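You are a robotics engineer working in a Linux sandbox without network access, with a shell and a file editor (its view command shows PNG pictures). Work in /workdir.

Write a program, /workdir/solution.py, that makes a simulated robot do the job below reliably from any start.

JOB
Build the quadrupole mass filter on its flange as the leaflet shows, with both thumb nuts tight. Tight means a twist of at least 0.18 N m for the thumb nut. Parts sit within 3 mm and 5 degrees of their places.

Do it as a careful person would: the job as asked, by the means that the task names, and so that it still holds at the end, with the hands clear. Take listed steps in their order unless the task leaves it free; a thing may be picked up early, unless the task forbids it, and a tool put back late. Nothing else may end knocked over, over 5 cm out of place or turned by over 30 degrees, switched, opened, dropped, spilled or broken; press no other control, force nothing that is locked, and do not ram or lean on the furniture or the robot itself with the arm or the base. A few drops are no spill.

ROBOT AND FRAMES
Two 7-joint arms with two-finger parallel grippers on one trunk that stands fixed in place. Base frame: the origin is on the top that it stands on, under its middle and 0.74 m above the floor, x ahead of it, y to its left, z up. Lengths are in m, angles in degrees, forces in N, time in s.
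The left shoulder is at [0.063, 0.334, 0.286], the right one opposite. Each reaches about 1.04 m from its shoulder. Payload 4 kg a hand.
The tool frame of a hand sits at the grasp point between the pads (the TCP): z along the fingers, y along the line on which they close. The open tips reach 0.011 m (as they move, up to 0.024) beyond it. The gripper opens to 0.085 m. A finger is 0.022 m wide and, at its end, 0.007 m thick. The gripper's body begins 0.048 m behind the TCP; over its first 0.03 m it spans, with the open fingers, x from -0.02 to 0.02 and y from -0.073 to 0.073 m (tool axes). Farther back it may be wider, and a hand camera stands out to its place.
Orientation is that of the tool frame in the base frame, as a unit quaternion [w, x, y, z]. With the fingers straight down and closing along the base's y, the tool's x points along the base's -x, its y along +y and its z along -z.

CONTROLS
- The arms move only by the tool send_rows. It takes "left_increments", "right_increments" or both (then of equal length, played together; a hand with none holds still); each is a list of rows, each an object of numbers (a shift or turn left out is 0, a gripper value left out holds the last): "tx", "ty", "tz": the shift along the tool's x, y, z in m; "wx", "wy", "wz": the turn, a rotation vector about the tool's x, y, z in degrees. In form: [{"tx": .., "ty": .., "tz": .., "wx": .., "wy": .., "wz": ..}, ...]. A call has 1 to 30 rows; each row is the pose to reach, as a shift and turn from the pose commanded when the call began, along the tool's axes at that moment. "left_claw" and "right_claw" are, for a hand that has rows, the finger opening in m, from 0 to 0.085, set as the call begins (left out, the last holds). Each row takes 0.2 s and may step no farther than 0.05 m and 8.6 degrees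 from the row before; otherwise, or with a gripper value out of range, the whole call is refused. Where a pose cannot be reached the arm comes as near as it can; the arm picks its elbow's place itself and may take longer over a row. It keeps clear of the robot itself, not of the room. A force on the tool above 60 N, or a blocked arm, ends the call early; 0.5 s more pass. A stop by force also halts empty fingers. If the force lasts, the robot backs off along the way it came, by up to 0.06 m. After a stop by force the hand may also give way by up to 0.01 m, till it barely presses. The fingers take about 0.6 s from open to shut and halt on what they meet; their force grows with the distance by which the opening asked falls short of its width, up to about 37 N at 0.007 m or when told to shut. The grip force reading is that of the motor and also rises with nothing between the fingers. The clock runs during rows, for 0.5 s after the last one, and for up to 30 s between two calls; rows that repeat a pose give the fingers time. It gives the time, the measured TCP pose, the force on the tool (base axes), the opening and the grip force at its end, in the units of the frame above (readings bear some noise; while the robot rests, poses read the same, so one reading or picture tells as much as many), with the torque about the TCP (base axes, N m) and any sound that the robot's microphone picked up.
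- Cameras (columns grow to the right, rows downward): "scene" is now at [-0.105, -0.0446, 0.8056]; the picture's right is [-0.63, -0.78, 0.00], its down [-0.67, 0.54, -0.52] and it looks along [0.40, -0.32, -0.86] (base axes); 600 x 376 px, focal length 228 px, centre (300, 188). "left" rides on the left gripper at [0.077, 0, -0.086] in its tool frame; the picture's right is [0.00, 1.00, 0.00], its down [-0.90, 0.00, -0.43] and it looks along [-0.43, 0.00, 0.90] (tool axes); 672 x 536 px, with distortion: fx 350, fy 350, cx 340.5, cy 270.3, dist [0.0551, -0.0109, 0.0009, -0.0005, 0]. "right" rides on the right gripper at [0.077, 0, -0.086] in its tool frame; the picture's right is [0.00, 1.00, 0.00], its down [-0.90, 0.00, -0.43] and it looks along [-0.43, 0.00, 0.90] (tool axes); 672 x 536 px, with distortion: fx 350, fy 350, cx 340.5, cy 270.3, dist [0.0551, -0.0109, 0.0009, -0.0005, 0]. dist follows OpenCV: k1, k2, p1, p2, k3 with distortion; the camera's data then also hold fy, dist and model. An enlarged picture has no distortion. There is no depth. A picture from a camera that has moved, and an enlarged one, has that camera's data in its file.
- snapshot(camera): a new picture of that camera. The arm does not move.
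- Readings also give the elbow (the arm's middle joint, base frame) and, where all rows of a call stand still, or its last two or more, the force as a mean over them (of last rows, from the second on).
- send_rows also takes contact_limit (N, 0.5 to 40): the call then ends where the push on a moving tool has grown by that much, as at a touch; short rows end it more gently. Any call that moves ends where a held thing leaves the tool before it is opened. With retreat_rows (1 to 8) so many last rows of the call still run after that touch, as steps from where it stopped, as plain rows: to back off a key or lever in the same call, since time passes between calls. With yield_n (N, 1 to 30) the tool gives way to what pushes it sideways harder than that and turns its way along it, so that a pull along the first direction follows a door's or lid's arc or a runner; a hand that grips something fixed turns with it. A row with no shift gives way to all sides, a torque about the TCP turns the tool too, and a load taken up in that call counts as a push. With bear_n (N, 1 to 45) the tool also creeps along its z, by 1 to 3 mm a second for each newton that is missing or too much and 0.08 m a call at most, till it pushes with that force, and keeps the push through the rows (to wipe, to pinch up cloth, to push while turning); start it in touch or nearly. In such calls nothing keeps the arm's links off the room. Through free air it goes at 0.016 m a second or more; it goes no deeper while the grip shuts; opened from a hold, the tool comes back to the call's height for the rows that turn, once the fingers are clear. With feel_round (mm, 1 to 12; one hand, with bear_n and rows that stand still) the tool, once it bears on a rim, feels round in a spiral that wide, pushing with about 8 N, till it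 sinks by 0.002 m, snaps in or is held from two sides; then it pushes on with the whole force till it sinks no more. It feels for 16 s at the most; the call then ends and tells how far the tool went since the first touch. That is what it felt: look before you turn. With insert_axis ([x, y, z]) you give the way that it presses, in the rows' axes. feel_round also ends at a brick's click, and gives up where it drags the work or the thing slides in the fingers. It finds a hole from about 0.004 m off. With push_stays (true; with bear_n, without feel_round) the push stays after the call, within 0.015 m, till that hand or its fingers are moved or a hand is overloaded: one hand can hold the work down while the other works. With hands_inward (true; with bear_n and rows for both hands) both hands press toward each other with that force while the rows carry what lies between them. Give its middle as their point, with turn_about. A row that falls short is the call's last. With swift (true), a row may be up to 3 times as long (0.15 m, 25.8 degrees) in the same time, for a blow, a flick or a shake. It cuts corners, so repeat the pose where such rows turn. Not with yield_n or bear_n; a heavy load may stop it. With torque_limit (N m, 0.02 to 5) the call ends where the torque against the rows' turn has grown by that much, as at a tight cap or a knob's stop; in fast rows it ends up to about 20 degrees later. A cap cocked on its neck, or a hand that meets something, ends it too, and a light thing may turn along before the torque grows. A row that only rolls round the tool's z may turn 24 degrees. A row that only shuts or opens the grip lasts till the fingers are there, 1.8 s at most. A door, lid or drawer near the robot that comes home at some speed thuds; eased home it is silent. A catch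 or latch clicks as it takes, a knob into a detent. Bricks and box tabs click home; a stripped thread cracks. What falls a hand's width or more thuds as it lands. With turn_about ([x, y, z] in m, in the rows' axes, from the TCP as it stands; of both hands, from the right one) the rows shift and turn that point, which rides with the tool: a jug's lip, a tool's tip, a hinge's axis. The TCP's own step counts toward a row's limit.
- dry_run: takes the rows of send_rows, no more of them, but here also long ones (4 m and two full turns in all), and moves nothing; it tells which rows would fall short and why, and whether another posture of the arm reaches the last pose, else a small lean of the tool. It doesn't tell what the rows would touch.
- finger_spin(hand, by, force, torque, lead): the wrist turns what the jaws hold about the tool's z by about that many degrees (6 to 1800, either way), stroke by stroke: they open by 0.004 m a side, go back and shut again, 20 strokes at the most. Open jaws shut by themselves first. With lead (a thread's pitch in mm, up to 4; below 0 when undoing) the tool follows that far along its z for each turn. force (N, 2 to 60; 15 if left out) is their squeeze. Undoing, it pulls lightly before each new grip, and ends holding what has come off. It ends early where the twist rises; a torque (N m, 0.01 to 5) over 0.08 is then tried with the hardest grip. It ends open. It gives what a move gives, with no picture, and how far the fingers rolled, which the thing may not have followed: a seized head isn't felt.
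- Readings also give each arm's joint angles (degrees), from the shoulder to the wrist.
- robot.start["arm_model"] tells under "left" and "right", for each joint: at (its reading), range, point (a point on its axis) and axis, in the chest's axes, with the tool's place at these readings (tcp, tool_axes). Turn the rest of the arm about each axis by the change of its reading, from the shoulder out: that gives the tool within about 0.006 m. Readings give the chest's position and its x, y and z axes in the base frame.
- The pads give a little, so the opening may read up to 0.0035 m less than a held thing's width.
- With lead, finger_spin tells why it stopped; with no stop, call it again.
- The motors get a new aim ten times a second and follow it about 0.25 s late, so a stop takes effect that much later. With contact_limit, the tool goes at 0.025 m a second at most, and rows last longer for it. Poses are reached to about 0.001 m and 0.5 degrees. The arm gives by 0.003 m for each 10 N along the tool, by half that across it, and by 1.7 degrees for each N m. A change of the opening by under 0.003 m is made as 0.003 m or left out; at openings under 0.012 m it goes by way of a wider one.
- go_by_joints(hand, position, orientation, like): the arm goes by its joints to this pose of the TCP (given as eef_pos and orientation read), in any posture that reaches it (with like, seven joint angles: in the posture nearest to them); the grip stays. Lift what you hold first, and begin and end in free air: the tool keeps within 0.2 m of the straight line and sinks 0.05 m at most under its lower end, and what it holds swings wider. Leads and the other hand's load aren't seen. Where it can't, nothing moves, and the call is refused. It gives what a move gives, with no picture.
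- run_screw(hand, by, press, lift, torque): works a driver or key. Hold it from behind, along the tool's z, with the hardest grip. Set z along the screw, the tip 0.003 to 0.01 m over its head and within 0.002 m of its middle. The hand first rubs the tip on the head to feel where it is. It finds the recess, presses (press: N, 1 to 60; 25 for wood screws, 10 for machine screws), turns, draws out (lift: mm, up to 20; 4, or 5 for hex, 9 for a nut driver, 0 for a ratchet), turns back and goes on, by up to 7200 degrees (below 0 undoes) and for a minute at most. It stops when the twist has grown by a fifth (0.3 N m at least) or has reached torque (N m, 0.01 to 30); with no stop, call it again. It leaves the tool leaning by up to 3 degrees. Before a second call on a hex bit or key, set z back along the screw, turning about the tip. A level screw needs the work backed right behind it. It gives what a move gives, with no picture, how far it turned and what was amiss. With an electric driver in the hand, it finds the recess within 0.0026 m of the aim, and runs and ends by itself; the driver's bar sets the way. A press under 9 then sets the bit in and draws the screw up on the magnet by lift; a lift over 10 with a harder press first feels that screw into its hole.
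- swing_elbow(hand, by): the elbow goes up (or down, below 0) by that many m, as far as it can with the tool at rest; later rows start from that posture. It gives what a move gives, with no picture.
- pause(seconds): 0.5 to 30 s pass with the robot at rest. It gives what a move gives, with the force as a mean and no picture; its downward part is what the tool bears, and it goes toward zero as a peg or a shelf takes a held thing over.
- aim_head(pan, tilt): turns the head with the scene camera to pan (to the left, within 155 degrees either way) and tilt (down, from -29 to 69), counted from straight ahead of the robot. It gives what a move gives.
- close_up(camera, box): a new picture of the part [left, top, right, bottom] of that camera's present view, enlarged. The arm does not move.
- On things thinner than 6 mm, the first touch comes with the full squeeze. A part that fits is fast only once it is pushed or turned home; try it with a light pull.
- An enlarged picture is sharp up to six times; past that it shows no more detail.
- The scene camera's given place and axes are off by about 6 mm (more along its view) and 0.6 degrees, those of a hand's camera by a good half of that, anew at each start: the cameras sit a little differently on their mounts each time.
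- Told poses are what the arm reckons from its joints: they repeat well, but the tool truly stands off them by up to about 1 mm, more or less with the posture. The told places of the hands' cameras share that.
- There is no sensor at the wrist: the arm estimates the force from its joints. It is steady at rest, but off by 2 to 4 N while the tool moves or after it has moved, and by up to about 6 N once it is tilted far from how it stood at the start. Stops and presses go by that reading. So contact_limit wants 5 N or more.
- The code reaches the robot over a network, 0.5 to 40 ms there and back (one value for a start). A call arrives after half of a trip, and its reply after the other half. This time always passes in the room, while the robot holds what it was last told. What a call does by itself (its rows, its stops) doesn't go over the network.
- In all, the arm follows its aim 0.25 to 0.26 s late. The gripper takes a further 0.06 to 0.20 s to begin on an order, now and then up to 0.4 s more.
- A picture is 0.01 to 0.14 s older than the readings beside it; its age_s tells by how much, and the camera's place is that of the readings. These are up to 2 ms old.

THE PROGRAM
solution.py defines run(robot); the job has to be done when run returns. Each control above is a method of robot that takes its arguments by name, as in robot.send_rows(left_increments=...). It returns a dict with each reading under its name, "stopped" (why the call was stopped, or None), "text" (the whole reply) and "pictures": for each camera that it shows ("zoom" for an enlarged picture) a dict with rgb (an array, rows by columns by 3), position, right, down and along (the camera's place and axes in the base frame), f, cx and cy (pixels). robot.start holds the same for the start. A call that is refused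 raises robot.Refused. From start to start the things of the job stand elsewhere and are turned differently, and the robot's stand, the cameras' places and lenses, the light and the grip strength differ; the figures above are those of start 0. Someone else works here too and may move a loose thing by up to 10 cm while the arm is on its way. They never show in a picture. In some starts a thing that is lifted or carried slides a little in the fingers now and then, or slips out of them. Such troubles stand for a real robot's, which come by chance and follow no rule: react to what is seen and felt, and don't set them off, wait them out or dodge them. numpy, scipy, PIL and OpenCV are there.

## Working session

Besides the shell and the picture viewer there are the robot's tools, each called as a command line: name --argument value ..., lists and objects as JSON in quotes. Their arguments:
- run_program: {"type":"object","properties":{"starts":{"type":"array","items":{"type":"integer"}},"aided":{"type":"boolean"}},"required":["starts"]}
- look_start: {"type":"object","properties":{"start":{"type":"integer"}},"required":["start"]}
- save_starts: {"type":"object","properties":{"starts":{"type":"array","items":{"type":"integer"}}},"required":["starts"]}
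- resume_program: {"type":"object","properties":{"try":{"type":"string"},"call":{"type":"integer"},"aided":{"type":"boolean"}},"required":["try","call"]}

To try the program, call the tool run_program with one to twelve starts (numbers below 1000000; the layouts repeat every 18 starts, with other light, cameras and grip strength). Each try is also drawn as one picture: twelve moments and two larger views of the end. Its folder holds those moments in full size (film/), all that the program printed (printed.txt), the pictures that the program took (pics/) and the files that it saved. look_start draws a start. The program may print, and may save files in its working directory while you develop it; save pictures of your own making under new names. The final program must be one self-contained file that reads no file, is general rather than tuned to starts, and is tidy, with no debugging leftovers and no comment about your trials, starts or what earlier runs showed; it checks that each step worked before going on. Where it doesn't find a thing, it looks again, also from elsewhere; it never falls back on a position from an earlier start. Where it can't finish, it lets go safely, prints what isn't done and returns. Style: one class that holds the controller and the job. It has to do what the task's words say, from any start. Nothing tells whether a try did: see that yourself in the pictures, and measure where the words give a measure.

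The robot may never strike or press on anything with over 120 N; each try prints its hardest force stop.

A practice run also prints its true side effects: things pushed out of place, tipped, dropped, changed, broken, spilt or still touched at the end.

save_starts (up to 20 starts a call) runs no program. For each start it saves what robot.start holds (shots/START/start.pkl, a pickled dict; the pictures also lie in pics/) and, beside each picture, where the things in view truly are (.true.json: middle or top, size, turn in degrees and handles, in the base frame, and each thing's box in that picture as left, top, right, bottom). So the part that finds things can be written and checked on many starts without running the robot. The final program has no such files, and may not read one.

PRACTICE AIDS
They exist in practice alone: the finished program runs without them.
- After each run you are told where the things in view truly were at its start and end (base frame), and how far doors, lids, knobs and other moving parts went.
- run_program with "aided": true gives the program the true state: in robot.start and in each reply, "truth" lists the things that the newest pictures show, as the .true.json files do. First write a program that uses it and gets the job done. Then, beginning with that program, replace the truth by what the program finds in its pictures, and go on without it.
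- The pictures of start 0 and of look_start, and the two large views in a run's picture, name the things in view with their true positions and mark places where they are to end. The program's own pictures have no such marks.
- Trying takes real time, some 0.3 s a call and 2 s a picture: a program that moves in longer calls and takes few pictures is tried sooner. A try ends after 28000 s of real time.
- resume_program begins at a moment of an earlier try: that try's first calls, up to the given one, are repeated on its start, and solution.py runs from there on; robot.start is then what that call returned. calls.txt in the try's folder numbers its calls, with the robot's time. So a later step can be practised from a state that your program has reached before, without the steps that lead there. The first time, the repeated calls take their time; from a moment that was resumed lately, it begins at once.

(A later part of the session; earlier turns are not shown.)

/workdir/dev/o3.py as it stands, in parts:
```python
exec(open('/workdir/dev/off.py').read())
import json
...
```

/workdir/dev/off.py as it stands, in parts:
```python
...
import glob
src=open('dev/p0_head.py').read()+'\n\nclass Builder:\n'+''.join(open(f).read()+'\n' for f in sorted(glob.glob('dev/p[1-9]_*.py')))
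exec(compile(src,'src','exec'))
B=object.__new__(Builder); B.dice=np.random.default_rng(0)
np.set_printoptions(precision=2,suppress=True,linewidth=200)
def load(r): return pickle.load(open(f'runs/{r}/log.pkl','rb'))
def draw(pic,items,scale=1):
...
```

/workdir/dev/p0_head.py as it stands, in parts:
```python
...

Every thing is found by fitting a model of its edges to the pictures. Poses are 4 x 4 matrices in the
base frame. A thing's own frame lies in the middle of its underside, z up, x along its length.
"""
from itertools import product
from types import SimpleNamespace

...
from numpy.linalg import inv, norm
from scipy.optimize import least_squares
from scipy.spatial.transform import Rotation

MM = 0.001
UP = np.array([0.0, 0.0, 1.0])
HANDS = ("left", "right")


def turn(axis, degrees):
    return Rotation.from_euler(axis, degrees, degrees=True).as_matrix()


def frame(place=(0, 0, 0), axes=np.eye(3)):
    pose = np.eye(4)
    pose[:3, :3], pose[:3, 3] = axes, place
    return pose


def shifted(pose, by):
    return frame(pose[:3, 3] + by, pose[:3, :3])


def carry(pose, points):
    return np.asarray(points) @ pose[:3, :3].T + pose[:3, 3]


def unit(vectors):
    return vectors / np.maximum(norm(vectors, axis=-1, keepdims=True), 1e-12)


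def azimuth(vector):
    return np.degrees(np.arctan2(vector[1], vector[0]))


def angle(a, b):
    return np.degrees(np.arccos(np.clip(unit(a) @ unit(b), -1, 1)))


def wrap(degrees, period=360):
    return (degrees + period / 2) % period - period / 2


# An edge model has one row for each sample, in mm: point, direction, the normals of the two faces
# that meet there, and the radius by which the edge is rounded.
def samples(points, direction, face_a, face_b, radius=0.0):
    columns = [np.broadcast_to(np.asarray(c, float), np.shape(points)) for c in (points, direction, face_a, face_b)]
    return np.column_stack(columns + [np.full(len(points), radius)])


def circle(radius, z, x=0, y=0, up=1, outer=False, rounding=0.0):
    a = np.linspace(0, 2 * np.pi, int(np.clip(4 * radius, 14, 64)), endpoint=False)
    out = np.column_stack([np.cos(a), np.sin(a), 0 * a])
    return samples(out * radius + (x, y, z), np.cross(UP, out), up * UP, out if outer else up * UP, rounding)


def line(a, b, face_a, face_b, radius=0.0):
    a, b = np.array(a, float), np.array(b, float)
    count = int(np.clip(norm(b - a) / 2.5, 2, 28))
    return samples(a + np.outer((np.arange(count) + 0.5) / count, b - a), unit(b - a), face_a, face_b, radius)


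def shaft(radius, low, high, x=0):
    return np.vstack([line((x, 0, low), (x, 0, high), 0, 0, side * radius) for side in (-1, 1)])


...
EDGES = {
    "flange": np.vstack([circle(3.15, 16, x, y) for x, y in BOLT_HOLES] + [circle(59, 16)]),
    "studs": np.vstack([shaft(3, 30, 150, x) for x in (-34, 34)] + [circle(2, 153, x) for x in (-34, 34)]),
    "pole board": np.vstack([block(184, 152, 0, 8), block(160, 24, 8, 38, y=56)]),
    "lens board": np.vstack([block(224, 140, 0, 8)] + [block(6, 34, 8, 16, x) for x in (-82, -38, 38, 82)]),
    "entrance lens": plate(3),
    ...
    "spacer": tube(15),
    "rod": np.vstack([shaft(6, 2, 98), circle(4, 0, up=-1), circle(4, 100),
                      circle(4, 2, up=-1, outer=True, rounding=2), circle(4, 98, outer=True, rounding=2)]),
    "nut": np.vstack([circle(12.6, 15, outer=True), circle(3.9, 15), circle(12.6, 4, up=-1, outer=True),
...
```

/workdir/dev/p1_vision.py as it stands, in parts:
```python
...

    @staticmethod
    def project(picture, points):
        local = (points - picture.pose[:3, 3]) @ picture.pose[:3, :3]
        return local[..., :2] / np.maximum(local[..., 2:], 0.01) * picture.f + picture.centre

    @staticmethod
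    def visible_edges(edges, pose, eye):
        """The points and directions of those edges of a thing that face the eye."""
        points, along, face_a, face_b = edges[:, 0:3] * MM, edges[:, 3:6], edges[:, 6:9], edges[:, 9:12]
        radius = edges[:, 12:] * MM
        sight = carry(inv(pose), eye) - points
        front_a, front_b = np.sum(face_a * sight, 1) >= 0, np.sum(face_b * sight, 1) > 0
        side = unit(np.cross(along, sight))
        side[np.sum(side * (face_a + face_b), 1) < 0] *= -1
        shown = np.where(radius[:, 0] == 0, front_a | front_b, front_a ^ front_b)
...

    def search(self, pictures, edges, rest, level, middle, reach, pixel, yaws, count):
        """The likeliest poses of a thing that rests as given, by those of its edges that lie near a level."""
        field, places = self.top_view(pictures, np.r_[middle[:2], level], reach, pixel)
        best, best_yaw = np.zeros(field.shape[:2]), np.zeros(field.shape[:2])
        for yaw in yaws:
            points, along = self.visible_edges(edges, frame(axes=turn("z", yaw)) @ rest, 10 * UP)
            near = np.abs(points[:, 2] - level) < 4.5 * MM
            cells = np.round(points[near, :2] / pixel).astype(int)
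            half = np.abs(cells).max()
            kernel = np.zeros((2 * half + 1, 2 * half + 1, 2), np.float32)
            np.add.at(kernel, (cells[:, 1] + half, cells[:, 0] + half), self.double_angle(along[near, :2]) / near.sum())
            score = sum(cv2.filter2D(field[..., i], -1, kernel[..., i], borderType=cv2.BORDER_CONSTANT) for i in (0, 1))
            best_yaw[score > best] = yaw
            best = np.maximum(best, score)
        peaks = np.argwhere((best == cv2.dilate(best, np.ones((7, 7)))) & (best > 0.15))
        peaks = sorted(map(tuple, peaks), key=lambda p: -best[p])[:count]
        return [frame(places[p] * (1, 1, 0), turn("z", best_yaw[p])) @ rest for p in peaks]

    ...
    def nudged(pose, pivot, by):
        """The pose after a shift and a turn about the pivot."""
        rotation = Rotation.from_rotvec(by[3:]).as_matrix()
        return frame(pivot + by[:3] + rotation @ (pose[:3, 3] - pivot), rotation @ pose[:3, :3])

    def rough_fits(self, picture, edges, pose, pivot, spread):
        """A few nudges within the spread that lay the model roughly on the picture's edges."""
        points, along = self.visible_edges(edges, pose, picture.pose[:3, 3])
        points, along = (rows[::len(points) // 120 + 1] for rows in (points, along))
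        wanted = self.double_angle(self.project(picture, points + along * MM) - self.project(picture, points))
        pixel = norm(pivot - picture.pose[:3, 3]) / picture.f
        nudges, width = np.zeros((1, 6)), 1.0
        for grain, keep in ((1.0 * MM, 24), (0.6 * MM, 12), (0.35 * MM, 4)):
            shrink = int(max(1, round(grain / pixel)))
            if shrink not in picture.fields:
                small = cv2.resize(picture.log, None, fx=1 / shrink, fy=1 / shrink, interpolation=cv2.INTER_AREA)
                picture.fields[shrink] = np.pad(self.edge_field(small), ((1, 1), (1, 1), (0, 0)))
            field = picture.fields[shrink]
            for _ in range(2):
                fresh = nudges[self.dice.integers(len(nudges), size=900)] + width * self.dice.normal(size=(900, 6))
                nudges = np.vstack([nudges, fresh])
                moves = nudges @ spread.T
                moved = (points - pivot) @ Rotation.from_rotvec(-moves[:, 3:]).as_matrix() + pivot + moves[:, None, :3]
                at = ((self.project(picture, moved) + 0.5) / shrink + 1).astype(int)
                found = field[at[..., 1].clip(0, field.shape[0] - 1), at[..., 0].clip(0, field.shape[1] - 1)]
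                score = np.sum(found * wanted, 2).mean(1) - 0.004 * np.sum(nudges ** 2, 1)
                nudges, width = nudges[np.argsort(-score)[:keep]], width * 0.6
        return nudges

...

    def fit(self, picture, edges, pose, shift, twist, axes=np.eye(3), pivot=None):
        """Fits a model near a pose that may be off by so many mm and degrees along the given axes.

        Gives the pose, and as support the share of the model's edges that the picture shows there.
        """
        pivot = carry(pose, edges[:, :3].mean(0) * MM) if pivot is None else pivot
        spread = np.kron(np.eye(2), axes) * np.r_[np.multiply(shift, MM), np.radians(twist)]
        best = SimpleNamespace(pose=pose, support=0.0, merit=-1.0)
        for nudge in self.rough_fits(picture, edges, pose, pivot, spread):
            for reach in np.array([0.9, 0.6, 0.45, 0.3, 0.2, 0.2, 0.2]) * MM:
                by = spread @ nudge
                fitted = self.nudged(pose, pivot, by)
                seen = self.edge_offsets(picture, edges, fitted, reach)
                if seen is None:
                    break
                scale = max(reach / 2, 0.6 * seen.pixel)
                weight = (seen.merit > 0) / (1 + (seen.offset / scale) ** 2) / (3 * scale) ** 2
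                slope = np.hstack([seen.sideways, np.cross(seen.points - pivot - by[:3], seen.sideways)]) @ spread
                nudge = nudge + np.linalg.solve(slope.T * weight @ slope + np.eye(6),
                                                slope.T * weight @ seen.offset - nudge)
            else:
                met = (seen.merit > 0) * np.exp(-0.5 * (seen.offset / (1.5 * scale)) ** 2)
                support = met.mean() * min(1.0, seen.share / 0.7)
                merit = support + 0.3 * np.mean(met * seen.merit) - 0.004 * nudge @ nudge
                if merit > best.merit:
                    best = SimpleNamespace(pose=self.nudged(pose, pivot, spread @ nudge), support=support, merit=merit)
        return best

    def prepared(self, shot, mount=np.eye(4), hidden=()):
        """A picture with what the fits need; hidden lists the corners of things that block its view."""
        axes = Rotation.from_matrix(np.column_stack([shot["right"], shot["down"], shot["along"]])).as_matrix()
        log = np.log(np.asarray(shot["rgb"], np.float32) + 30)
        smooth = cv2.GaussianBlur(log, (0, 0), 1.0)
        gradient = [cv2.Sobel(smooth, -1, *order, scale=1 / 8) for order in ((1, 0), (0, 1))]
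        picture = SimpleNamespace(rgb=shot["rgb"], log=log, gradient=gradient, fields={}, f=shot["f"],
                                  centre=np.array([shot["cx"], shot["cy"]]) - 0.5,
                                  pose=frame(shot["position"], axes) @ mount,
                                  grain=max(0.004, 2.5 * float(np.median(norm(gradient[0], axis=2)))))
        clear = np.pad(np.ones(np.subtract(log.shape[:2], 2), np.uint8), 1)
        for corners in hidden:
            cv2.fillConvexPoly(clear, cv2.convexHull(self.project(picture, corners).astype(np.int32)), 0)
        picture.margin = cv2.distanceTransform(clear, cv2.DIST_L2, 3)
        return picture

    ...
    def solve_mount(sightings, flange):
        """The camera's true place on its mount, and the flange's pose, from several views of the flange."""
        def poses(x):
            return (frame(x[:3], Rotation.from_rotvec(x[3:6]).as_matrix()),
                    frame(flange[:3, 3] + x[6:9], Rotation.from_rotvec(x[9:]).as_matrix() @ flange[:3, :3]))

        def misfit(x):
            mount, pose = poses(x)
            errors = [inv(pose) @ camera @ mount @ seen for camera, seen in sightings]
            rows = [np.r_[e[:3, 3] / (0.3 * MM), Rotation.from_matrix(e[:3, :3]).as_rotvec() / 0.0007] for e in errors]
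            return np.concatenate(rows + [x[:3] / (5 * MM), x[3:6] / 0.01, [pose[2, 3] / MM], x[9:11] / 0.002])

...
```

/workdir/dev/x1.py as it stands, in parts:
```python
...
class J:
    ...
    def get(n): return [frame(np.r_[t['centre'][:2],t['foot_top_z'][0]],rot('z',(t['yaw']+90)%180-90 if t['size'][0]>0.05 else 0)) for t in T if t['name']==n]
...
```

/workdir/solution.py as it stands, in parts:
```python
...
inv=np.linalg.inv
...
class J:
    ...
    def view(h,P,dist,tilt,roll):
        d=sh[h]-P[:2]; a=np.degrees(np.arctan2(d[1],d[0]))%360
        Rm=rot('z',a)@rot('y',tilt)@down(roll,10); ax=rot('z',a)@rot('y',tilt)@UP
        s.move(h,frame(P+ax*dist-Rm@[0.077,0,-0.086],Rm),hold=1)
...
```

```bash
cd /workdir
python3 - <<'E'
s=open('dev/p0_head.py').read()
a=s.index('MM = 0.001'); b=s.index('# An edge model has')
head='''MM = 0.001
UP = np.array([0.0, 0.0, 1.0])
SHOULDER = {"left": np.array([0.063, 0.334, 0.286]), "right": np.array([0.063, -0.334, 0.286])}
OTHER = {"left": "right", "right": "left"}
UPPER_ARM, FOREARM, HAND_LENGTH = 0.421, 0.314, 0.310


def turn(axis, degrees):
    return Rotation.from_euler(axis, degrees, degrees=True).as_matrix()


def rotation(vector):
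    return Rotation.from_rotvec(vector).as_matrix()


def rotation_vector(axes):
    return Rotation.from_matrix(axes).as_rotvec()


def frame(place=(0, 0, 0), axes=np.eye(3)):
    pose = np.eye(4)
    pose[:3, :3], pose[:3, 3] = axes, place
    return pose


def shifted(pose, by):
    return frame(pose[:3, 3] + by, pose[:3, :3])


def carry(pose, points):
    return np.asarray(points) @ pose[:3, :3].T + pose[:3, 3]


def distance(a, b):
    return norm(a[:3, 3] - b[:3, 3])


def unit(vectors):
    return vectors / np.maximum(norm(vectors, axis=-1, keepdims=True), 1e-12)


def azimuth(vector):
    return np.degrees(np.arctan2(vector[1], vector[0]))


def angle(a, b):
    return np.degrees(np.arccos(np.clip(unit(a) @ unit(b), -1, 1)))


def wrap(degrees):
    return (degrees + 180) % 360 - 180


def swing(a, b):
    """The shortest turn from one direction to another, as a rotation vector."""
    return unit(np.cross(a, b)) * np.radians(angle(a, b))


def down(yaw, lean=0):
    """Tool axes with the fingers down and the wrist leaning toward the yaw."""
    return turn("z", yaw) @ turn("y", lean) @ np.diag([-1.0, 1.0, -1.0])


def fingertip(opening):
    """How far the fingers reach beyond the TCP."""
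    return np.sqrt(0.05715 ** 2 - (opening / 2 - 0.0052) ** 2) - 0.0328


'''
s=s[:a]+head+s[b:]
s=s.replace('''    "rod": np.vstack([shaft(6, 2, 98), circle(4, 0, up=-1), circle(4, 100),
                      circle(4, 2, up=-1, outer=True, rounding=2), circle(4, 98, outer=True, rounding=2)]),''','''    "rod": np.vstack([shaft(6, 3, 97), circle(4.1, 0, up=-1), circle(4.1, 100),
                      circle(6, 2.2, up=-1, outer=True, rounding=0.01), circle(6, 97.8, outer=True, rounding=0.01)]),''')
s+='''

# A solid is a box whose upright edges may be rounded: middle, axes, half sizes and that radius.
def solid(low, high, length=0, width=0, radius=0, x=0, y=0):
    sizes = np.array([length / 2, width / 2, (high - low) / 2, radius])
    return np.r_[x * MM, y * MM, (low + high) / 2 * MM, np.eye(3).ravel(), sizes * MM]


def placed(solids, pose):
    solids = np.reshape(solids, (-1, 16))
    axes = solids[:, 3:12].reshape(-1, 3, 3) @ pose[:3, :3].T
    return np.column_stack([carry(pose, solids[:, :3]), axes.reshape(-1, 9), solids[:, 12:]])


def box_sizes(solids):
    return solids[..., 12:15] + solids[..., 15:] * (1, 1, 0)


def corners(one):
    return one[:3] + (np.array(list(product((-1, 1), repeat=3))) * box_sizes(one)) @ one[3:12].reshape(3, 3)


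def gaps(poses, own, others):
    """For each pose, how near the solids that ride on it come to each of the others; up to 30 mm."""
    moved = np.array([placed(own, pose) for pose in poses])
    apart = others[:, :3] - moved[:, :, None, :3]
    sizes = norm(box_sizes(own), axis=1)[:, None] + norm(box_sizes(others), axis=1)
    result = np.full(apart.shape[:3], 30 * MM)
    near = np.nonzero(norm(apart, axis=3) - sizes < 30 * MM)
    a, b, apart = moved[near[:2]], others[near[2]], apart[near][:, :, None]
    axes_a, axes_b = a[:, 3:12].reshape(-1, 3, 3), b[:, 3:12].reshape(-1, 3, 3)
    nearest = np.clip((axes_a @ apart)[..., 0], -box_sizes(a), box_sizes(a))
    radial = (apart[..., 0] - np.einsum("ki,kij->kj", nearest, axes_a))[:, None]
    radial = radial @ axes_b[:, :2].transpose(0, 2, 1) @ axes_b[:, :2]
    crossed = np.cross(axes_a[:, :, None], axes_b[:, None]).reshape(-1, 9, 3)
    ways = unit(np.hstack([axes_a, axes_b, crossed, radial]) + 1e-9)
    gap = np.abs(ways @ apart)[..., 0]
    for one, axes in ((a, axes_a), (b, axes_b)):
        local = np.abs(ways @ axes.transpose(0, 2, 1))
        gap -= (local @ one[:, 12:15, None])[..., 0] + norm(local[..., :2], axis=2) * one[:, 15:]
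    result[near] = np.minimum(gap.max(1), 30 * MM)
    return result.min(1)


def hand_solids(width, opening):
    """The space that a hand takes while its fingers move between two openings; the fingers come first."""
    tip, inner, outer = fingertip(width) / MM, width / 2 / MM, opening / 2 / MM
    links = ((tip - 38, tip, 22, 7.5), (tip - 55, tip - 20, 28, 20), (-80, tip - 38, 40, 32))
    fingers = [solid(low, high, length, outer + thick - inner, y=side * (outer + thick + inner) / 2)
               for (low, high, length, thick), side in product(links, (-1, 1))]
    return np.array(fingers + [solid(-80, -48, 40, 80), solid(-350, -80, radius=46), solid(-130, -80, 80, 50, x=62)])


TABLE = solid(-100, 0, 4000, 4000)
SOLIDS = {
    "flange": [solid(0, 16, radius=59)] + [solid(16, high, radius=radius, x=x)
                                           for x in (-34, 34) for high, radius in ((24, 7), (153, 3))],
    "pole board": [solid(0, 8, 184, 152), solid(8, 38, 160, 24, y=56)] + [solid(8, 20, radius=3, x=x)
                                                                          for x in (-66, -22, 22, 66)],
    "lens board": [solid(0, 8, 224, 140)] + [solid(8, 16, 6, 124, x=x) for x in (-82, -38, 38, 82)],
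    "entrance lens": [solid(0, 3, 92, 40)],
    "white collar": [solid(0, 16, 92, 40)],
    "pink collar": [solid(0, 12, 92, 40)],
    "exit lens": [solid(0, 3, 92, 40), solid(3, 7, radius=8)],
    "sleeve": [solid(0, 64, radius=7)],
    "spacer": [solid(0, 15, radius=7)],
    "rod": [solid(0, 100, radius=6)],
    "nut": [solid(0, 15, radius=12.8)],
}


def part(board, height, width, depths, red_green, red_blue, brightness=(0, 9)):
    """A part's measures, how deep the fingers may take it, and the ranges of its colour's log ratios."""
    return SimpleNamespace(board=board, height=height * MM, width=width * MM, depths=np.array(depths) * MM,
                           round=width < 40, colour=np.array([red_green, red_blue, brightness]))


PARTS = {
    "entrance lens": part("lens board", 3, 40, (7, 4.5, 2.3, 0), (-0.12, 0.1), (-0.35, 0.22)),
    "white collar": part("lens board", 16, 40, (11, 8, 5), (-0.1, 0.09), (-0.2, 0.22), (0.85, 9)),
    "pink collar": part("lens board", 12, 40, (10, 7, 4.5), (0.08, 0.4), (0.03, 0.5)),
    "exit lens": part("lens board", 3, 40, (7, 4.5, 2.3, 0), (-0.05, 0.5), (0.45, 3)),
    "sleeve": part("pole board", 64, 14, (14, 20), (-0.15, 0.09), (-0.35, 0.2)),
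    "spacer": part("pole board", 15, 14, (11, 8), (0.02, 0.26), (0.18, 0.65)),
    "rod": part("pole board", 100, 12, (9, 13), (-0.05, 0.5), (0.6, 3)),
    "nut": part("pole board", 15, 25, (10, 7.5), (-0.25, 0.2), (-0.4, 0.25), (0, 0.7)),
}


def step(kind, x, y, z, latest, entry=153):
    """Where a part sits on the flange, the height from which it may be let go, and where it first meets a guide."""
    return SimpleNamespace(kind=kind, seat=np.array([x, y, z]) * MM, latest=latest * MM, entry=entry * MM)


LEAFLET = [
    step("entrance lens", 0, 0, 24, 100),
    step("white collar", 0, 0, 27, 100),
    *(step("sleeve", x, 0, 43, 110) for x in (-34, 34)),
    step("pink collar", 0, 0, 107, 126),
    *(step("rod", x, y, 31, 54, entry=119) for x, y in ((-8, 8), (8, -8), (8, 8), (-8, -8))),
    *(step("spacer", x, 0, 119, 131) for x in (-34, 34)),
    step("exit lens", 0, 0, 134, 146),
    *(step("nut", x, 0, 137, 143) for x in (-34, 34)),
]
SHOULDER_HEIGHT = 0.135
THREAD_START = 0.1435
'''
s=s.replace("SHOULDER_HEIGHT = 0.135\nTHREAD_START = 0.1435\n","STUD_STEP = 135 * MM  # below it the studs are a little thicker\nTHREAD_START = 143.3 * MM  # a nut slides down to here before it has to be turned\n")
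open('dev/p0_head.py','w').write(s)
s=open('dev/p1_vision.py').read()
s=s.replace('''        rotation = Rotation.from_rotvec(by[3:]).as_matrix()
        return frame(pivot + by[:3] + rotation @ (pose[:3, 3] - pivot), rotation @ pose[:3, :3])''','''        turned = rotation(by[3:])
        return frame(pivot + by[:3] + turned @ (pose[:3, 3] - pivot), turned @ pose[:3, :3])''')
s=s.replace("Rotation.from_rotvec(-moves[:, 3:]).as_matrix()","rotation(-moves[:, 3:])")
s=s.replace('''            return (frame(x[:3], Rotation.from_rotvec(x[3:6]).as_matrix()),
                    frame(flange[:3, 3] + x[6:9], Rotation.from_rotvec(x[9:]).as_matrix() @ flange[:3, :3]))''','''            return frame(x[:3], rotation(x[3:6])), frame(flange[:3, 3] + x[6:9], rotation(x[9:]) @ flange[:3, :3])''')
s=s.replace("Rotation.from_matrix(e[:3, :3]).as_rotvec() / 0.0007","rotation_vector(e[:3, :3]) / 0.0007")
s=s.replace('''hidden lists the corners of things that block its view."""''','''hidden lists the solids that block its view."""''')
s=s.replace('''        for corners in hidden:
            cv2.fillConvexPoly(clear, cv2.convexHull(self.project(picture, corners).astype(np.int32)), 0)''','''        for one in hidden:
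            cv2.fillConvexPoly(clear, cv2.convexHull(self.project(picture, corners(one)).astype(np.int32)), 0)''')
s=s.replace('''    @staticmethod
    def edge_field(image):''','''    @staticmethod
    def in_sight(points, eye, solids):
        """Which points no solid hides from the eye."""
        axes, sizes = solids[:, 3:12].reshape(-1, 3, 3), box_sizes(solids)[:, None] - 0.3 * MM
        begin = (points - solids[:, None, :3]) @ axes.transpose(0, 2, 1)
        way = (eye - points) @ axes.transpose(0, 2, 1) + 1e-12
        enter, leave = np.sort([(-sizes - begin) / way, (sizes - begin) / way], axis=0)
        return ~np.any(np.maximum(enter.max(2), 0.003) < np.minimum(leave.min(2), 1), axis=0)

    def uncovered(self, edges, pose, picture, solids):
        return edges[self.in_sight(carry(pose, edges[:, :3] * MM), picture.pose[:3, 3], solids)]

    @staticmethod
    def edge_field(image):''')
open('dev/p1_vision.py','w').write(s)
E
cat > dev/p2_motion.py <<'E'

    # ---- Moving ----

    def tool(self, hand):
        w, x, y, z = self.now[hand + "_orientation"]
        return frame(self.now[hand + "_eef_pos"], Rotation.from_quat([x, y, z, w]).as_matrix())

    def rows(self, hand, poses):
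        moves = [inv(self.aim[hand]) @ pose for pose in poses]
        numbers = [np.r_[move[:3, 3], np.degrees(rotation_vector(move[:3, :3]))].tolist() for move in moves]
        return {hand + "_increments": [dict(zip(("tx", "ty", "tz", "wx", "wy", "wz"), row)) for row in numbers]}

    def play(self, hand, poses, opening=None, **options):
        """Runs through the poses and tells whether the hand got to the last."""
        if opening is not None:
            options[hand + "_claw"] = float(opening)
        for first in range(0, len(poses), 20):
            chunk = poses[first:first + 20]
            self.now = self.robot.send_rows(**self.rows(hand, chunk), **options)
            asked, reached = chunk[-1], self.tool(hand)
            error = inv(asked) @ reached
            off, askew = norm(error[:3, 3]), rotation_vector(error[:3, :3])
            missed = bool(self.now["stopped"]) or off > 4 * MM or norm(askew) > 0.05
            drift = frame(0.4 * error[:3, 3], rotation(0.4 * askew))
            self.aim[hand] = reached if missed or off > 1.5 * MM else asked @ drift
            self.check_hold(hand)
            if missed:
                return False
        return True

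    def check_hold(self, hand):
        if self.held and self.now[hand + "_gripper_width"] < PARTS[self.held.kind].width / 2:
            kind, self.astray[self.held.kind] = self.held.kind, (self.tool(hand) @ self.held.pose)[:3, 3]
            self.held = None
            raise RuntimeError(f"the {kind} slipped out of the fingers")

    @staticmethod
    def roll(hand, pose):
        """About how far the last joint stands from its middle."""
        upright = rotation(swing(pose[:3, 2], -UP)) @ pose[:3, :3]
        return wrap(azimuth(SHOULDER[hand] - carry(pose, -HAND_LENGTH * UP)) - azimuth(-upright[:, 0]))

    def strain(self, hand, pose):
        """A cost that grows toward the arm's limits and is infinite beyond them."""
        wrist = carry(pose, -HAND_LENGTH * UP)
        span, out = norm(wrist - SHOULDER[hand]), unit(wrist - SHOULDER[hand])
        roll = abs(self.roll(hand, pose))
        if not 0.255 < span < 0.728 or roll > 140:
            return np.inf
        along = (span ** 2 + FOREARM ** 2 - UPPER_ARM ** 2) / (2 * span)
        forearm = along * out - np.sqrt(FOREARM ** 2 - along ** 2) * unit(UP - out * out[2])
        bend = angle(forearm, pose[:3, 2])
        from_other = min(norm((carry(pose, -back * UP) - SHOULDER[OTHER[hand]])[:2]) for back in (0.05, 0.15, 0.3))
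        if bend > 114 or from_other < 0.1:
            return np.inf
        excess = np.array([(span - 0.67) * 25, (0.3 - span) * 15, (bend - 100) / 15, (0.15 - from_other) * 30])
        return np.maximum(excess, 0).sum() + 0.4 * (roll / 140) ** 2

    def line(self, hand, start, goal, step):
        """Poses from one to another, rolled the way that keeps the last joint in its range."""
        tip = swing(start[:3, 2], goal[:3, 2])
        twist = azimuth(((rotation(tip) @ start[:3, :3]).T @ goal[:3, :3])[:, 0])
        twist += 360 * round((self.roll(hand, goal) - self.roll(hand, start) - twist) / 360)
        degrees = np.degrees(norm(tip)) + abs(twist)
        count = int(max(distance(start, goal) / step, degrees / min(8, 600 * step))) + 1
        return [frame(start[:3, 3] + f * (goal[:3, 3] - start[:3, 3]),
                      rotation(f * tip) @ start[:3, :3] @ turn("z", f * twist))
                for f in np.arange(1, count + 1) / count]

    def path(self, hand, stops, step):
        legs = zip([self.aim[hand]] + stops, stops)
        return [pose for start, goal in legs if not np.allclose(start, goal)
                for pose in self.line(hand, start, goal, step) + [goal]] or stops[-1:]

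    def move(self, hand, goal, step=0.02, **options):
        return self.play(hand, self.path(hand, [goal], step), **options)

    def in_reach(self, hand, stops):
        poses = self.path(hand, stops, 0.05)
        poses = poses[::-(len(poses) // 28 + 1)][::-1]
        return "every row is in reach" in self.robot.dry_run(**self.rows(hand, poses))

    def route(self, hand, goal, then=()):
        """The stops of a way to the goal that keeps clear of all known things, or None."""
        start, opening = self.aim[hand], self.now[hand + "_gripper_width"]
        own, others = hand_solids(opening, opening), self.obstacles()
        if self.held:
            own = np.vstack([own, placed(SOLIDS[self.held.kind], self.held.pose)])
        at_ends = gaps([start, goal], own, others)

        def clear(stops):
            poses = self.path(hand, stops, 0.01)
            from_ends = np.array([[distance(pose, start), distance(pose, goal)] for pose in poses])
            wanted = np.minimum((at_ends + 0.25 * np.maximum(from_ends - 0.04, 0)[..., None]).min(1), 0.02)
            return np.all(gaps(poses, own, others) > wanted - 2 * MM)

        def via(pose, aside, level):
            away = unit((pose[:3, 3] - SHOULDER[OTHER[hand]]) * (1, 1, 0) + (0.1, 0, 0))
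            return shifted(pose, aside * away + UP * max(0, level - pose[2, 3]))

        top = max(start[2, 3], goal[2, 3])
        for leave, arrive in ((0, 0), (0.1, 0), (0, 0.1)):
            for level in (0, top, top + 0.04, top + 0.09, top + 0.15):
                stops = [via(start, leave, 0), via(start, leave, level),
                         via(goal, arrive, level), via(goal, arrive, 0), goal]
                if clear(stops):
                    if self.in_reach(hand, stops + list(then)):
                        return stops
                    break
        return None

    def travel(self, hand, goal, then=(), opening=None):
        """Goes to the goal if there is a way, and if the poses that are to follow are in reach."""
        self.park(OTHER[hand])
        stops = self.route(hand, goal, then)
        if stops is None:
            return False
        self.parked.discard(hand)
        if not self.play(hand, self.path(hand, stops, 0.045), opening):
            raise RuntimeError(f"the {hand} arm was held up on its way")
        return True

    def unwind(self, hand):
        """Rolls the free hand back from the end of its last joint's range."""
        model = self.robot.start["arm_model"][hand]
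        way = np.sign(np.dot(model["axis"][6], np.array(model["tool_axes"])[:, 2]))
        joint = way * self.now[hand + "_joint angles"][6]
        back = np.arange(8, abs(joint) - 82, 8) * -np.sign(joint)
        self.play(hand, [self.aim[hand] @ frame(axes=turn("z", degrees)) for degrees in back])

    def park(self, hand):
        """Takes an arm up and out of the way, with its elbow up."""
        if hand in self.parked:
            return
        place = np.array([0.3, 0.2, 0.38] if hand == "left" else [0.42, -0.55, 0.36])
        goal = frame(place, down(azimuth(SHOULDER[hand] - place)))
        self.move(hand, shifted(self.aim[hand], UP * max(0, place[2] - self.aim[hand][2, 3])), 0.045)
        self.unwind(hand)
        if min(self.now[hand + "_joint angles"][1::2]) < 0:
            self.now = self.robot.go_by_joints(hand=hand, position=place.tolist(), like=[0, 20, 0, 90, 0, 75, 0],
                                               orientation=np.roll(Rotation.from_matrix(goal[:3, :3]).as_quat(), 1).tolist())
            self.aim[hand] = self.tool(hand)
        if not self.move(hand, goal, 0.045):
            raise RuntimeError(f"the {hand} arm did not get out of the way")
        self.parked.add(hand)
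E
```

```text
(no output)
```

```bash
cd /workdir; cat > dev/p3_look.py <<'E'

    # ---- Looking ----

    def seated_solids(self, flange):
        return np.vstack([np.zeros((0, 16))] + [placed(SOLIDS[s.kind], flange @ frame(s.seat)) for s in self.seated])

    def fixtures(self):
        """The solids of the flange with its parts, and of the boards."""
        return np.vstack([placed(SOLIDS["flange"], self.flange), self.seated_solids(self.flange)]
                         + [placed(SOLIDS[name], pose) for name, pose in self.boards.items()])

    def obstacles(self, without=None):
        loose = [placed(SOLIDS[one.kind], one.pose) for one in self.loose if one is not without]
        return np.vstack([TABLE, self.fixtures()] + loose)

    def look(self, hand, point, half, hidden=np.zeros((0, 16))):
        """An enlarged picture from a hand's camera that reaches so far to each side of a point."""
        tool, lens, opening = self.tool(hand), self.lenses[hand], self.now[hand + "_gripper_width"]
        view = SimpleNamespace(pose=tool @ lens.pose @ self.mounts[hand], f=lens.f, centre=lens.centre)
        size = np.array(lens.rgb.shape[1::-1])
        reach = size * np.clip(half * lens.f / carry(inv(view.pose), point)[2] / size[1], 0.085, 0.5)
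        middle = np.clip(self.project(view, point), reach, size - reach)
        box = np.r_[middle - reach, middle + reach].astype(int).tolist()
        shot = self.robot.close_up(camera=hand, box=box)["pictures"]["zoom"]
        fingers = placed(hand_solids(opening, opening)[:7], tool)
        return self.prepared(shot, self.mounts[hand], np.vstack([fingers, hidden]))

    def watch(self, point, away, views, hands=SHOULDER):
        """Brings a camera before a point and gives its hand, or None.

        Each view is a bearing from the arm's side, a tilt from the vertical and a roll, the best first.
        """
        options = []
        for hand, (rank, (bearing, tilt, roll)) in product(hands, enumerate(views)):
            toward = azimuth(SHOULDER[hand] - point)
            sight = turn("z", toward + bearing) @ turn("y", tilt) @ turn("z", -bearing)
            axes = sight @ down(-roll, 10)
            goal = frame(point + away * sight[:, 2] - axes @ self.lenses[hand].pose[:3, 3], axes)
            options.append((self.strain(hand, goal) + 0.3 * rank + 0.8 * (hand in self.parked), hand, goal))
        for cost, hand, goal in sorted(options, key=lambda option: option[0]):
            if cost < np.inf and self.travel(hand, goal):
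                return hand
        return None

    def overview(self):
        """Enlarged pictures of the table from the head."""
        view, pictures = self.prepared(self.robot.snapshot(camera="scene")["pictures"]["scene"]), []
        size = np.array(view.rgb.shape[1::-1])
        for x, y in product((0.08, 0.42, 0.76), (-0.34, 0.0)):
            at = self.project(view, np.array(list(product((x - 0.18, x + 0.18), (y - 0.18, y + 0.18), [0]))))
            low, high = np.clip([at.min(0), at.max(0)], 0, size).astype(int).tolist()
            if min(np.subtract(high, low)) > 20:
                pictures.append(self.prepared(self.robot.close_up(camera="scene", box=low + high)["pictures"]["zoom"]))
        return pictures

    def spot(self, pictures, name, middle, reach, count):
        """Fits of the flange's face or of a board, the best first."""
        level, pixel, yaws = (16, 1.5, range(0, 45, 5)) if name == "flange" else (8, 3, range(-180, 180, 3))
        fits = []
        for guess in self.search(pictures, EDGES[name], np.eye(4), level * MM, middle, reach, pixel * MM, yaws, count):
            picture = min(pictures, key=lambda p: norm(self.project(p, guess[:3, 3]) - np.array(p.rgb.shape[1::-1]) / 2))
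            fits.append(self.fit(picture, EDGES[name], guess, (2, 2, 2), (0.3, 0.3, 2)))
        return sorted(fits, key=lambda fit: -fit.merit)

    def fit_flange(self, picture, guess, with_parts=False, slack=1):
        """Fits what shows of the flange and its studs and, if asked, of the parts on it."""
        groups = [np.vstack([EDGES["flange"], EDGES["studs"]])]
        groups += [EDGES[s.kind] + np.r_[s.seat / MM, np.zeros(10)] for s in self.seated if with_parts]
        edges = self.uncovered(np.vstack(groups), guess, picture, self.seated_solids(guess))
        level = frame(guess[:3, 3] * (1, 1, 0), turn("z", azimuth(guess[:3, 0])))
        return self.fit(picture, edges, level, (1.5, 1.5, 0.4 * slack), (0.07 * slack, 0.07 * slack, 1.5))

    def find_flange(self, picture, slack=1):
        """Finds the flange and the way its studs lie, anywhere in a picture."""
        fits = []
        for face in self.spot([picture], "flange", self.flange[:3, 3], 0.2, 3)[:1]:
            for degrees in range(0, 360, 45):
                fit = self.fit_flange(picture, face.pose @ frame(axes=turn("z", degrees)), True, slack)
                fit.merit -= 0.0002 * angle(fit.pose[:3, 0], self.flange[:3, 0])
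                fits.append(fit)
        best = max(fits, key=lambda fit: fit.merit, default=None)
        if best and best.support > 0.45:
            self.flange = best.pose
            return True
        return False

    def measure_flange(self, hand):
        """Renews the flange's pose and gives the picture; None if it has to be looked at again."""
        hidden = placed(SOLIDS[self.held.kind], self.tool(hand) @ self.held.pose) if self.held else np.zeros((0, 16))
        middle = carry(self.flange, 0.06 * UP)
        picture = self.look(hand, middle, 0.075, hidden)
        fit = self.fit_flange(picture, self.flange)
        if fit.support > 0.5:
            self.flange = fit.pose
            return picture
        self.find_flange(self.look(hand, middle, 0.2, hidden))
        return None

    def calibrate(self, hand):
        """Learns how a hand's camera sits on its mount, from views of the flange."""
        sightings = []
        for bearing, roll in ((180, 0), (90, 100), (0, 0), (-90, -100), (135, -50), (-135, 50)):
            middle = carry(self.flange, 0.02 * UP)
            if len(sightings) == 4 or not self.watch(middle, 0.29, [(bearing, t, roll) for t in (20, 12, 4, -4)], [hand]):
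                continue
            if not sightings and not self.find_flange(self.look(hand, middle, 0.12), slack=10):
                return False
            picture = self.look(hand, carry(self.flange, 0.04 * UP), 0.08)
            fit = self.fit_flange(picture, self.flange, slack=10)
            edges = np.vstack([EDGES["flange"], EDGES["studs"]])
            fit = self.fit(picture, edges, fit.pose, (1.5, 1.5, 4), (0.7, 0.7, 1.5))
            if fit.support > 0.55:
                sightings.append((picture.pose, inv(picture.pose) @ fit.pose))
        if len(sightings) < 3:
            return False
        mount, flange, misfit = self.solve_mount(sightings, self.flange)
        if misfit < 10:
            self.mounts[hand], self.flange = self.mounts[hand] @ mount, flange
        return misfit < 10

    def has_colour(self, picture, kind, pose):
        model = PARTS[kind]
        if model.round:
            radius = {"rod": 3, "nut": 8}.get(kind, 5.3)
            points = circle(radius, model.height / MM)[:, :3] * MM
            if abs(pose[2, 2]) < 0.7:
                points = np.outer(np.linspace(0.1, 0.9, 15), model.height * UP)
        else:
            points = np.array(list(product((-0.04, -0.022, 0.022, 0.04), (-0.013, 0.013), [model.height])))
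        at = self.project(picture, carry(pose, points))[None].astype(np.float32)
        red, green, blue = np.median(cv2.remap(picture.rgb, at, None, cv2.INTER_LINEAR)[0], axis=0) + 5.0
        colour = np.log(red / green), np.log(red / blue), max(red, green, blue) / picture.white
        return np.all((model.colour[:, 0] < colour) & (colour < model.colour[:, 1]))

    def rests(self, kind):
        """How a part may rest: its pose over the origin, the level of its clearest edges, and the yaws to try."""
        model, floor = PARTS[kind], 8 * MM if PARTS[kind].round else 14 * MM
        rests = [(frame(floor * UP), floor + model.height, [0] if model.round else range(0, 180, 5))]
        if kind in self.astray and model.round:
            level = model.width / 2 + 2 * MM
            rests.append((frame((model.height / 2, 0, level), turn("y", -90)), level, range(0, 180, 4)))
        return rests

    def fit_part(self, picture, kind, pose, shift, twist):
        """Fits what shows of a part; its distance from the camera is the least certain."""
        model = PARTS[kind]
        edges = self.uncovered(EDGES[kind], pose, picture, self.fixtures())
        if len(edges) < 20:
            return SimpleNamespace(pose=pose, support=0.0, merit=-1.0)
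        pivot = carry(pose, model.height * UP * (1 if pose[2, 2] > 0.7 else 0.5))
        sight = rotation(swing(UP, picture.pose[:3, 3] - pivot))
        twists = (twist, twist, 0.01) if model.round else (twist, twist, 4)
        return self.fit(picture, edges, pose, (shift, shift, 2.5 * shift), twists, (sight, pose[:3, :3]), pivot)

    def find_parts(self, picture, kinds, middle, reach):
        """The parts of these kinds that show in a picture, the clearest first."""
        found = []
        for kind in kinds:
            model = PARTS[kind]
            for rest, level, yaws in self.rests(kind):
                pixel, shift, twist = (0.7, 1.2, 1.5) if model.round else (1.5, 2, 10)
                guesses = self.search([picture], EDGES[kind], rest, level, middle, reach, pixel * MM, yaws, 40)
                for guess in [g for g in guesses if self.has_colour(picture, kind, g)][:self.left(kind) + 3]:
                    fit = self.fit_part(picture, kind, guess, shift, twist)
                    if fit.support > (0.42 if model.round else 0.6) and self.has_colour(picture, kind, fit.pose):
                        found.append(SimpleNamespace(kind=kind, pose=fit.pose, merit=fit.merit))
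        kept = []
        for one in sorted(found, key=lambda one: -one.merit):
            taken = np.vstack([self.seated_solids(self.flange), TABLE] + [placed(SOLIDS[k.kind], k.pose) for k in kept])
            free = gaps([one.pose], np.array(SOLIDS[one.kind]), taken).min() > -5 * MM
            if free and sum(k.kind == one.kind for k in kept) < self.left(one.kind):
                kept.append(one)
        return kept

    def left(self, kind):
        """How many parts of a kind are still to be put in."""
        return sum(s.kind == kind for s in LEAFLET[len(self.seated):])

    def survey(self, place, kinds, attempt=0):
        """Looks at a place from above, and renews what is known of the boards and parts there."""
        roll = (0, 60, -60, 110, -110)[attempt % 5]
        hand = self.watch(place, 0.33, [(0, tilt, roll) for tilt in (5, -8, 18, 30, -20)])
        if hand is None:
            return []
        picture = self.look(hand, place, 0.135, self.seated_solids(self.flange))
        for name in {PARTS[kind].board for kind in kinds}:
            for fit in self.spot([picture], name, place, 0.25, 3)[:1]:
                if fit.support > 0.5:
                    self.boards[name] = fit.pose
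        found = self.find_parts(picture, [kind for kind in kinds if self.left(kind)], place, 0.18)
        self.loose = found + [one for one in self.loose
                              if one.kind not in kinds or norm((one.pose[:3, 3] - place)[:2]) > 0.15]
        return found

    def locate(self, kind, attempt):
        """Finds the loose parts of a kind: where one was lost, on their board, or anywhere on the table."""
        board = PARTS[kind].board
        kinds = [other for other in PARTS if PARTS[other].board == board]
        places = [self.astray[kind]] if kind in self.astray else []
        places += [self.boards[board][:3, 3]] if board in self.boards else self.leads[board]
        raster = np.array(list(product(np.arange(0.06, 0.9, 0.16), np.arange(-0.32, 0.05, 0.17), [0])))
        places += sorted(raster, key=lambda place: norm(place - (places or [self.flange[:3, 3]])[0]))
        for number, place in enumerate(places):
            if number == 1:
                self.astray.setdefault(kind, places[0])
            found = [one for one in self.survey(np.r_[place[:2], 0.03], kinds, attempt) if one.kind == kind]
            if found:
                return found
        raise RuntimeError(f"no {kind} is to be seen")

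    def check_grip(self, hand):
        """Sees how the held part lies between the fingers, and renews what is known of it."""
        kind, tool = self.held.kind, self.tool(hand)
        pose, pivot = tool @ self.held.pose, carry(tool, (fingertip(PARTS[kind].width) - 5 * MM) * UP)
        points = carry(pose, EDGES[kind][:, :3] * MM)
        size = 0.05 if PARTS[kind].width > 0.03 else 0.018 + PARTS[kind].height / 4
        picture = self.look(hand, (points.mean(0) + pivot) / 2, size)
        axes = (tool[:3, :3], tool[:3, :3])
        near = self.fit(picture, EDGES[kind], pose, (0.6, 0.3, 0.6), (0.4, 0.6, 0.4), axes, pivot)
        far = self.fit(picture, EDGES[kind], pose, (3, 0.5, 3), (1.5, 5, 1.5), axes, pivot)
        if far.merit > near.merit + 0.02:
            near = self.fit(picture, EDGES[kind], far.pose, (1, 0.3, 1), (0.6, 1, 0.6), axes, pivot)
        if near.support < 0.42:
            raise RuntimeError(f"the {kind} cannot be made out between the fingers")
        self.held.pose = inv(tool) @ near.pose

    def inspect(self, step):
        """The pose of a part on its stud or in its hole, at whatever height; None if it is not there."""
        model = PARTS[step.kind]
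        views = [(bearing, 22, roll) for bearing, roll in ((90, 60), (-90, -60), (0, 0), (180, 0), (45, 0), (-135, 0))]
        for attempt in range(3):
            hand = self.watch(carry(self.flange, 0.08 * UP), 0.24, views[2 * attempt:] + views[:2 * attempt])
            picture = hand and self.measure_flange(hand)
            if not picture:
                continue
            fits = []
            for height in np.arange(step.seat[2], step.entry + 3 * MM, 4 * MM):
                pose = self.flange @ frame(np.r_[step.seat[:2], height])
                edges = self.uncovered(EDGES[step.kind], pose, picture, self.seated_solids(self.flange))
                twist = 0.3 if model.round else 1.5
                fits.append(self.fit(picture, edges, pose, (0.4, 0.4, 1.5), (twist, twist, twist / 2)))
                if fits[-1].support > 0.7:
                    break
            best = max(fits, key=lambda fit: fit.merit)
            if best.support > 0.5:
                return best.pose
        return None
E
cat > dev/p4_hand.py <<'E'

    # ---- Taking and putting ----

    @staticmethod
    def grips(kind):
        """Ways to hold a part: a cost, and the tool's pose in the part's frame."""
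        model = PARTS[kind]
        for lean, (rank, depth) in product((0, 12, -12, 24, -24, 36, -36, 48), enumerate(model.depths)):
            offsets = ({0, 4 * np.sign(lean)} if abs(lean) > 30 else [0]) if model.round else (0, 12, -12, 33, -33)
            for offset in offsets if depth > 0 or abs(lean) > 30 else ():
                axes, tip = down(0, lean), np.array([offset * MM, 0, model.height - depth])
                cost = 0.4 * rank + abs(lean) / 30 + 0.2 * (lean < 0) + abs(offset) / 25
                yield cost, frame(tip - axes[:, 2] * fingertip(model.width), axes)

    @staticmethod
    def spins(kind):
        return [frame(axes=turn("z", degrees)) for degrees in range(0, 360, 15 if PARTS[kind].round else 180)]

    @staticmethod
    def above(tool, height):
        """The tool drawn back upward, in the plane between its fingers."""
        return shifted(tool, height * unit(UP - tool[:3, 1] * tool[2, 1]))

    def placings(self, hand, step, grip):
        """Ways to bring a part so held to its seat, the best first: a cost, its spin, and how high it is let go."""
        model, options, others = PARTS[step.kind], [], self.obstacles()
        own = hand_solids(model.width, model.width + 7 * MM)
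        lowest = (THREAD_START - 3 * MM if step.kind == "nut" else step.seat[2] + MM)
        heights = lowest + np.array([0, 2, 4, 7, 10, 13, 16, 20, 24, 28, 34, 42, 52, 65, 80, 100, 130]) * MM
        heights = np.r_[heights[heights < step.entry], step.entry + 10 * MM]
        for spin in self.spins(step.kind):
            tools = [self.flange @ frame(np.r_[step.seat[:2], height]) @ spin @ grip for height in heights]
            strain = max(self.strain(hand, tools[0]), self.strain(hand, tools[-1]))
            if strain < np.inf:
                gap = np.minimum.accumulate(gaps(tools, own, others).min(1)[::-1])[::-1]
                costs = np.where((gap > MM) & (heights <= step.latest), strain + (heights - lowest) / 0.04, np.inf)
                costs += 1.5 * np.exp(-gap / (2 * MM))
                options.append((costs.min(), spin, heights[costs.argmin()]))
        return sorted((option for option in options if option[0] < np.inf), key=lambda option: option[0])

    def grasps(self, parts, step):
        """Ways to take one of the parts so that it can go into its seat, the best first."""
        model, queue, onward, order = PARTS[step.kind], [], {}, count()
        ends = [np.eye(4)] + [frame(model.height * UP, turn("x", 180))] * model.either_way
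        for one, end, spin, (number, (cost, grip)) in product(parts, ends, self.spins(step.kind),
                                                              enumerate(self.grips(step.kind))):
            tool = one.pose @ end @ spin @ grip
            for hand in SHOULDER if tool[2, 2] < -0.55 else ():
                total = cost + self.strain(hand, tool) + 0.5 * (hand in self.parked) + 2 * abs(tool[2, 1]) - one.merit
                if total < np.inf:
                    grasp = SimpleNamespace(part=one, hand=hand, grip=end @ spin @ grip, hold=grip, opening=None)
                    heappush(queue, (total, next(order), number, grasp))
        while queue:
            cost, _, number, grasp = heappop(queue)
            if grasp.opening:
                yield grasp
                continue
            if (grasp.hand, number) not in onward:
                onward[grasp.hand, number] = (self.placings(grasp.hand, step, grasp.hold) or [[np.inf]])[0][0]
            tools = [self.above(grasp.part.pose @ grasp.grip, height * MM) for height in (0, 7, 16, 30, 50)]
            if onward[grasp.hand, number] + self.strain(grasp.hand, tools[-1]) == np.inf:
                continue
            for play, extra in ((12 * MM, 0), (6 * MM, 0.7)):
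                gap = gaps(tools, hand_solids(model.width, model.width + play), self.obstacles(grasp.part)).min(0)
                if gap.min() > 0:
                    total = cost + onward[grasp.hand, number] + extra + 1.5 * np.exp(-gap / (2 * MM)).sum()
                    heappush(queue, (total, next(order), number,
                                     SimpleNamespace(**{**vars(grasp), "opening": model.width + play})))

    def approach(self, parts, step):
        """Brings a hand over one of the parts, and gives the grasp once a close look agrees with it."""
        model = PARTS[step.kind]
        for _ in range(4):
            for grasp in islice(self.grasps(parts, step), 40):
                one, tool = grasp.part, grasp.part.pose @ grasp.grip
                if self.travel(grasp.hand, self.above(tool, 50 * MM), [tool], grasp.opening):
                    break
            else:
                raise RuntimeError(f"there is no way to take the {step.kind}")
            centre = carry(one.pose, model.height * UP * (0.8 if one.pose[2, 2] > 0.7 else 0.5))
            size = 0.055 if not model.round else 0.03 if one.pose[2, 2] > 0.7 else 0.015 + model.height / 2
            picture = self.look(grasp.hand, centre, size)
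            fit = self.fit_part(picture, one.kind, one.pose, 1.5, 2 if model.round else 4)
            if fit.support < 0.5:
                raise RuntimeError(f"the {step.kind} is not where it was seen")
            one.pose, parts = fit.pose, [one]
            now = one.pose @ grasp.grip
            if distance(now, tool) < 2.5 * MM and norm(rotation_vector(now[:3, :3].T @ tool[:3, :3])) < 0.07:
                return grasp
        raise RuntimeError(f"the looks at the {step.kind} do not agree")

    def take(self, grasp):
        """Goes down to a part and shuts the fingers on it."""
        hand, one, tool = grasp.hand, grasp.part, grasp.part.pose @ grasp.grip
        self.move(hand, self.above(tool, 25 * MM))
        self.move(hand, tool, 0.005, contact_limit=8)
        if distance(self.tool(hand), tool) > 2.5 * MM:
            raise RuntimeError(f"the fingers met something on their way to the {one.kind}")
        self.move(hand, self.aim[hand], opening=0)
        self.loose = [other for other in self.loose if other is not one]
        if abs(self.now[hand + "_gripper_width"] - PARTS[one.kind].width) > 2.5 * MM:
            self.move(hand, self.aim[hand], opening=grasp.opening)
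            raise RuntimeError(f"the fingers did not shut on the {one.kind}")
        self.held = SimpleNamespace(kind=one.kind, hand=hand, pose=inv(grasp.hold))

    def let_go(self):
        hand, width = self.held.hand, PARTS[self.held.kind].width
        self.held = None
        self.move(hand, self.aim[hand], opening=width + 7 * MM)

    def carry_to_flange(self, step):
        """Takes the held part to where the camera sees the flange past it, and measures the flange."""
        hand, model = self.held.hand, PARTS[step.kind]
        face = EDGES["flange"][:, :3] * MM
        own = np.vstack([hand_solids(model.width, model.width)[:7], placed(SOLIDS[step.kind], self.held.pose)])
        for attempt in range(3):
            options = []
            for cost, spin, _ in self.placings(hand, step, inv(self.held.pose))[:3]:
                hover = self.flange @ frame(np.r_[step.seat[:2], 0.18]) @ spin @ inv(self.held.pose)
                for x, y in product(np.arange(-0.12, 0.13, 0.04), repeat=2):
                    tool = shifted(hover, (x, y, 0.02 * attempt))
                    camera = SimpleNamespace(**{**vars(self.lenses[hand]), "pose": tool @ self.lenses[hand].pose})
                    points = carry(self.flange, face)
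                    shown = np.all(np.abs(self.project(camera, points) / camera.centre - 1) < 0.9, axis=1)
                    shown &= self.in_sight(points, camera.pose[:3, 3],
                                           np.vstack([placed(own, tool), self.seated_solids(self.flange)]))
                    options.append((cost + self.strain(hand, tool) - 6 * shown.mean() + 4 * np.hypot(x, y), tool))
            options = [tool for cost, tool in sorted(options, key=lambda option: option[0])[:8] if cost < np.inf]
            if any(self.travel(hand, tool) for tool in options) and self.measure_flange(hand):
                return
        raise RuntimeError(f"the {step.kind} cannot be brought to the flange")

    def seat_pose(self, step, spin, height, aside=(0, 0)):
        """The tool's pose with the held part over its seat."""
        return self.flange @ frame(np.r_[step.seat[:2] + aside, height]) @ spin @ inv(self.held.pose)

    def held_height(self):
        return (inv(self.flange) @ self.tool(self.held.hand) @ self.held.pose)[2, 3]

    def wiggle(self, step, spin, low, radius):
        """Lowers the held part to a height on a small helix, so that it finds its way past an edge."""
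        heights = np.arange(self.held_height(), low, -0.3 * MM)
        poses = [self.seat_pose(step, spin, height, radius * np.array([np.cos(1.3 * i), np.sin(1.3 * i)]))
                 for i, height in enumerate(heights)]
        self.play(self.held.hand, poses + [self.seat_pose(step, spin, low)])

    def enter(self, step):
        """Starts the held part onto the studs or into its hole; gives its spin and how high it is to be let go."""
        hand = self.held.hand
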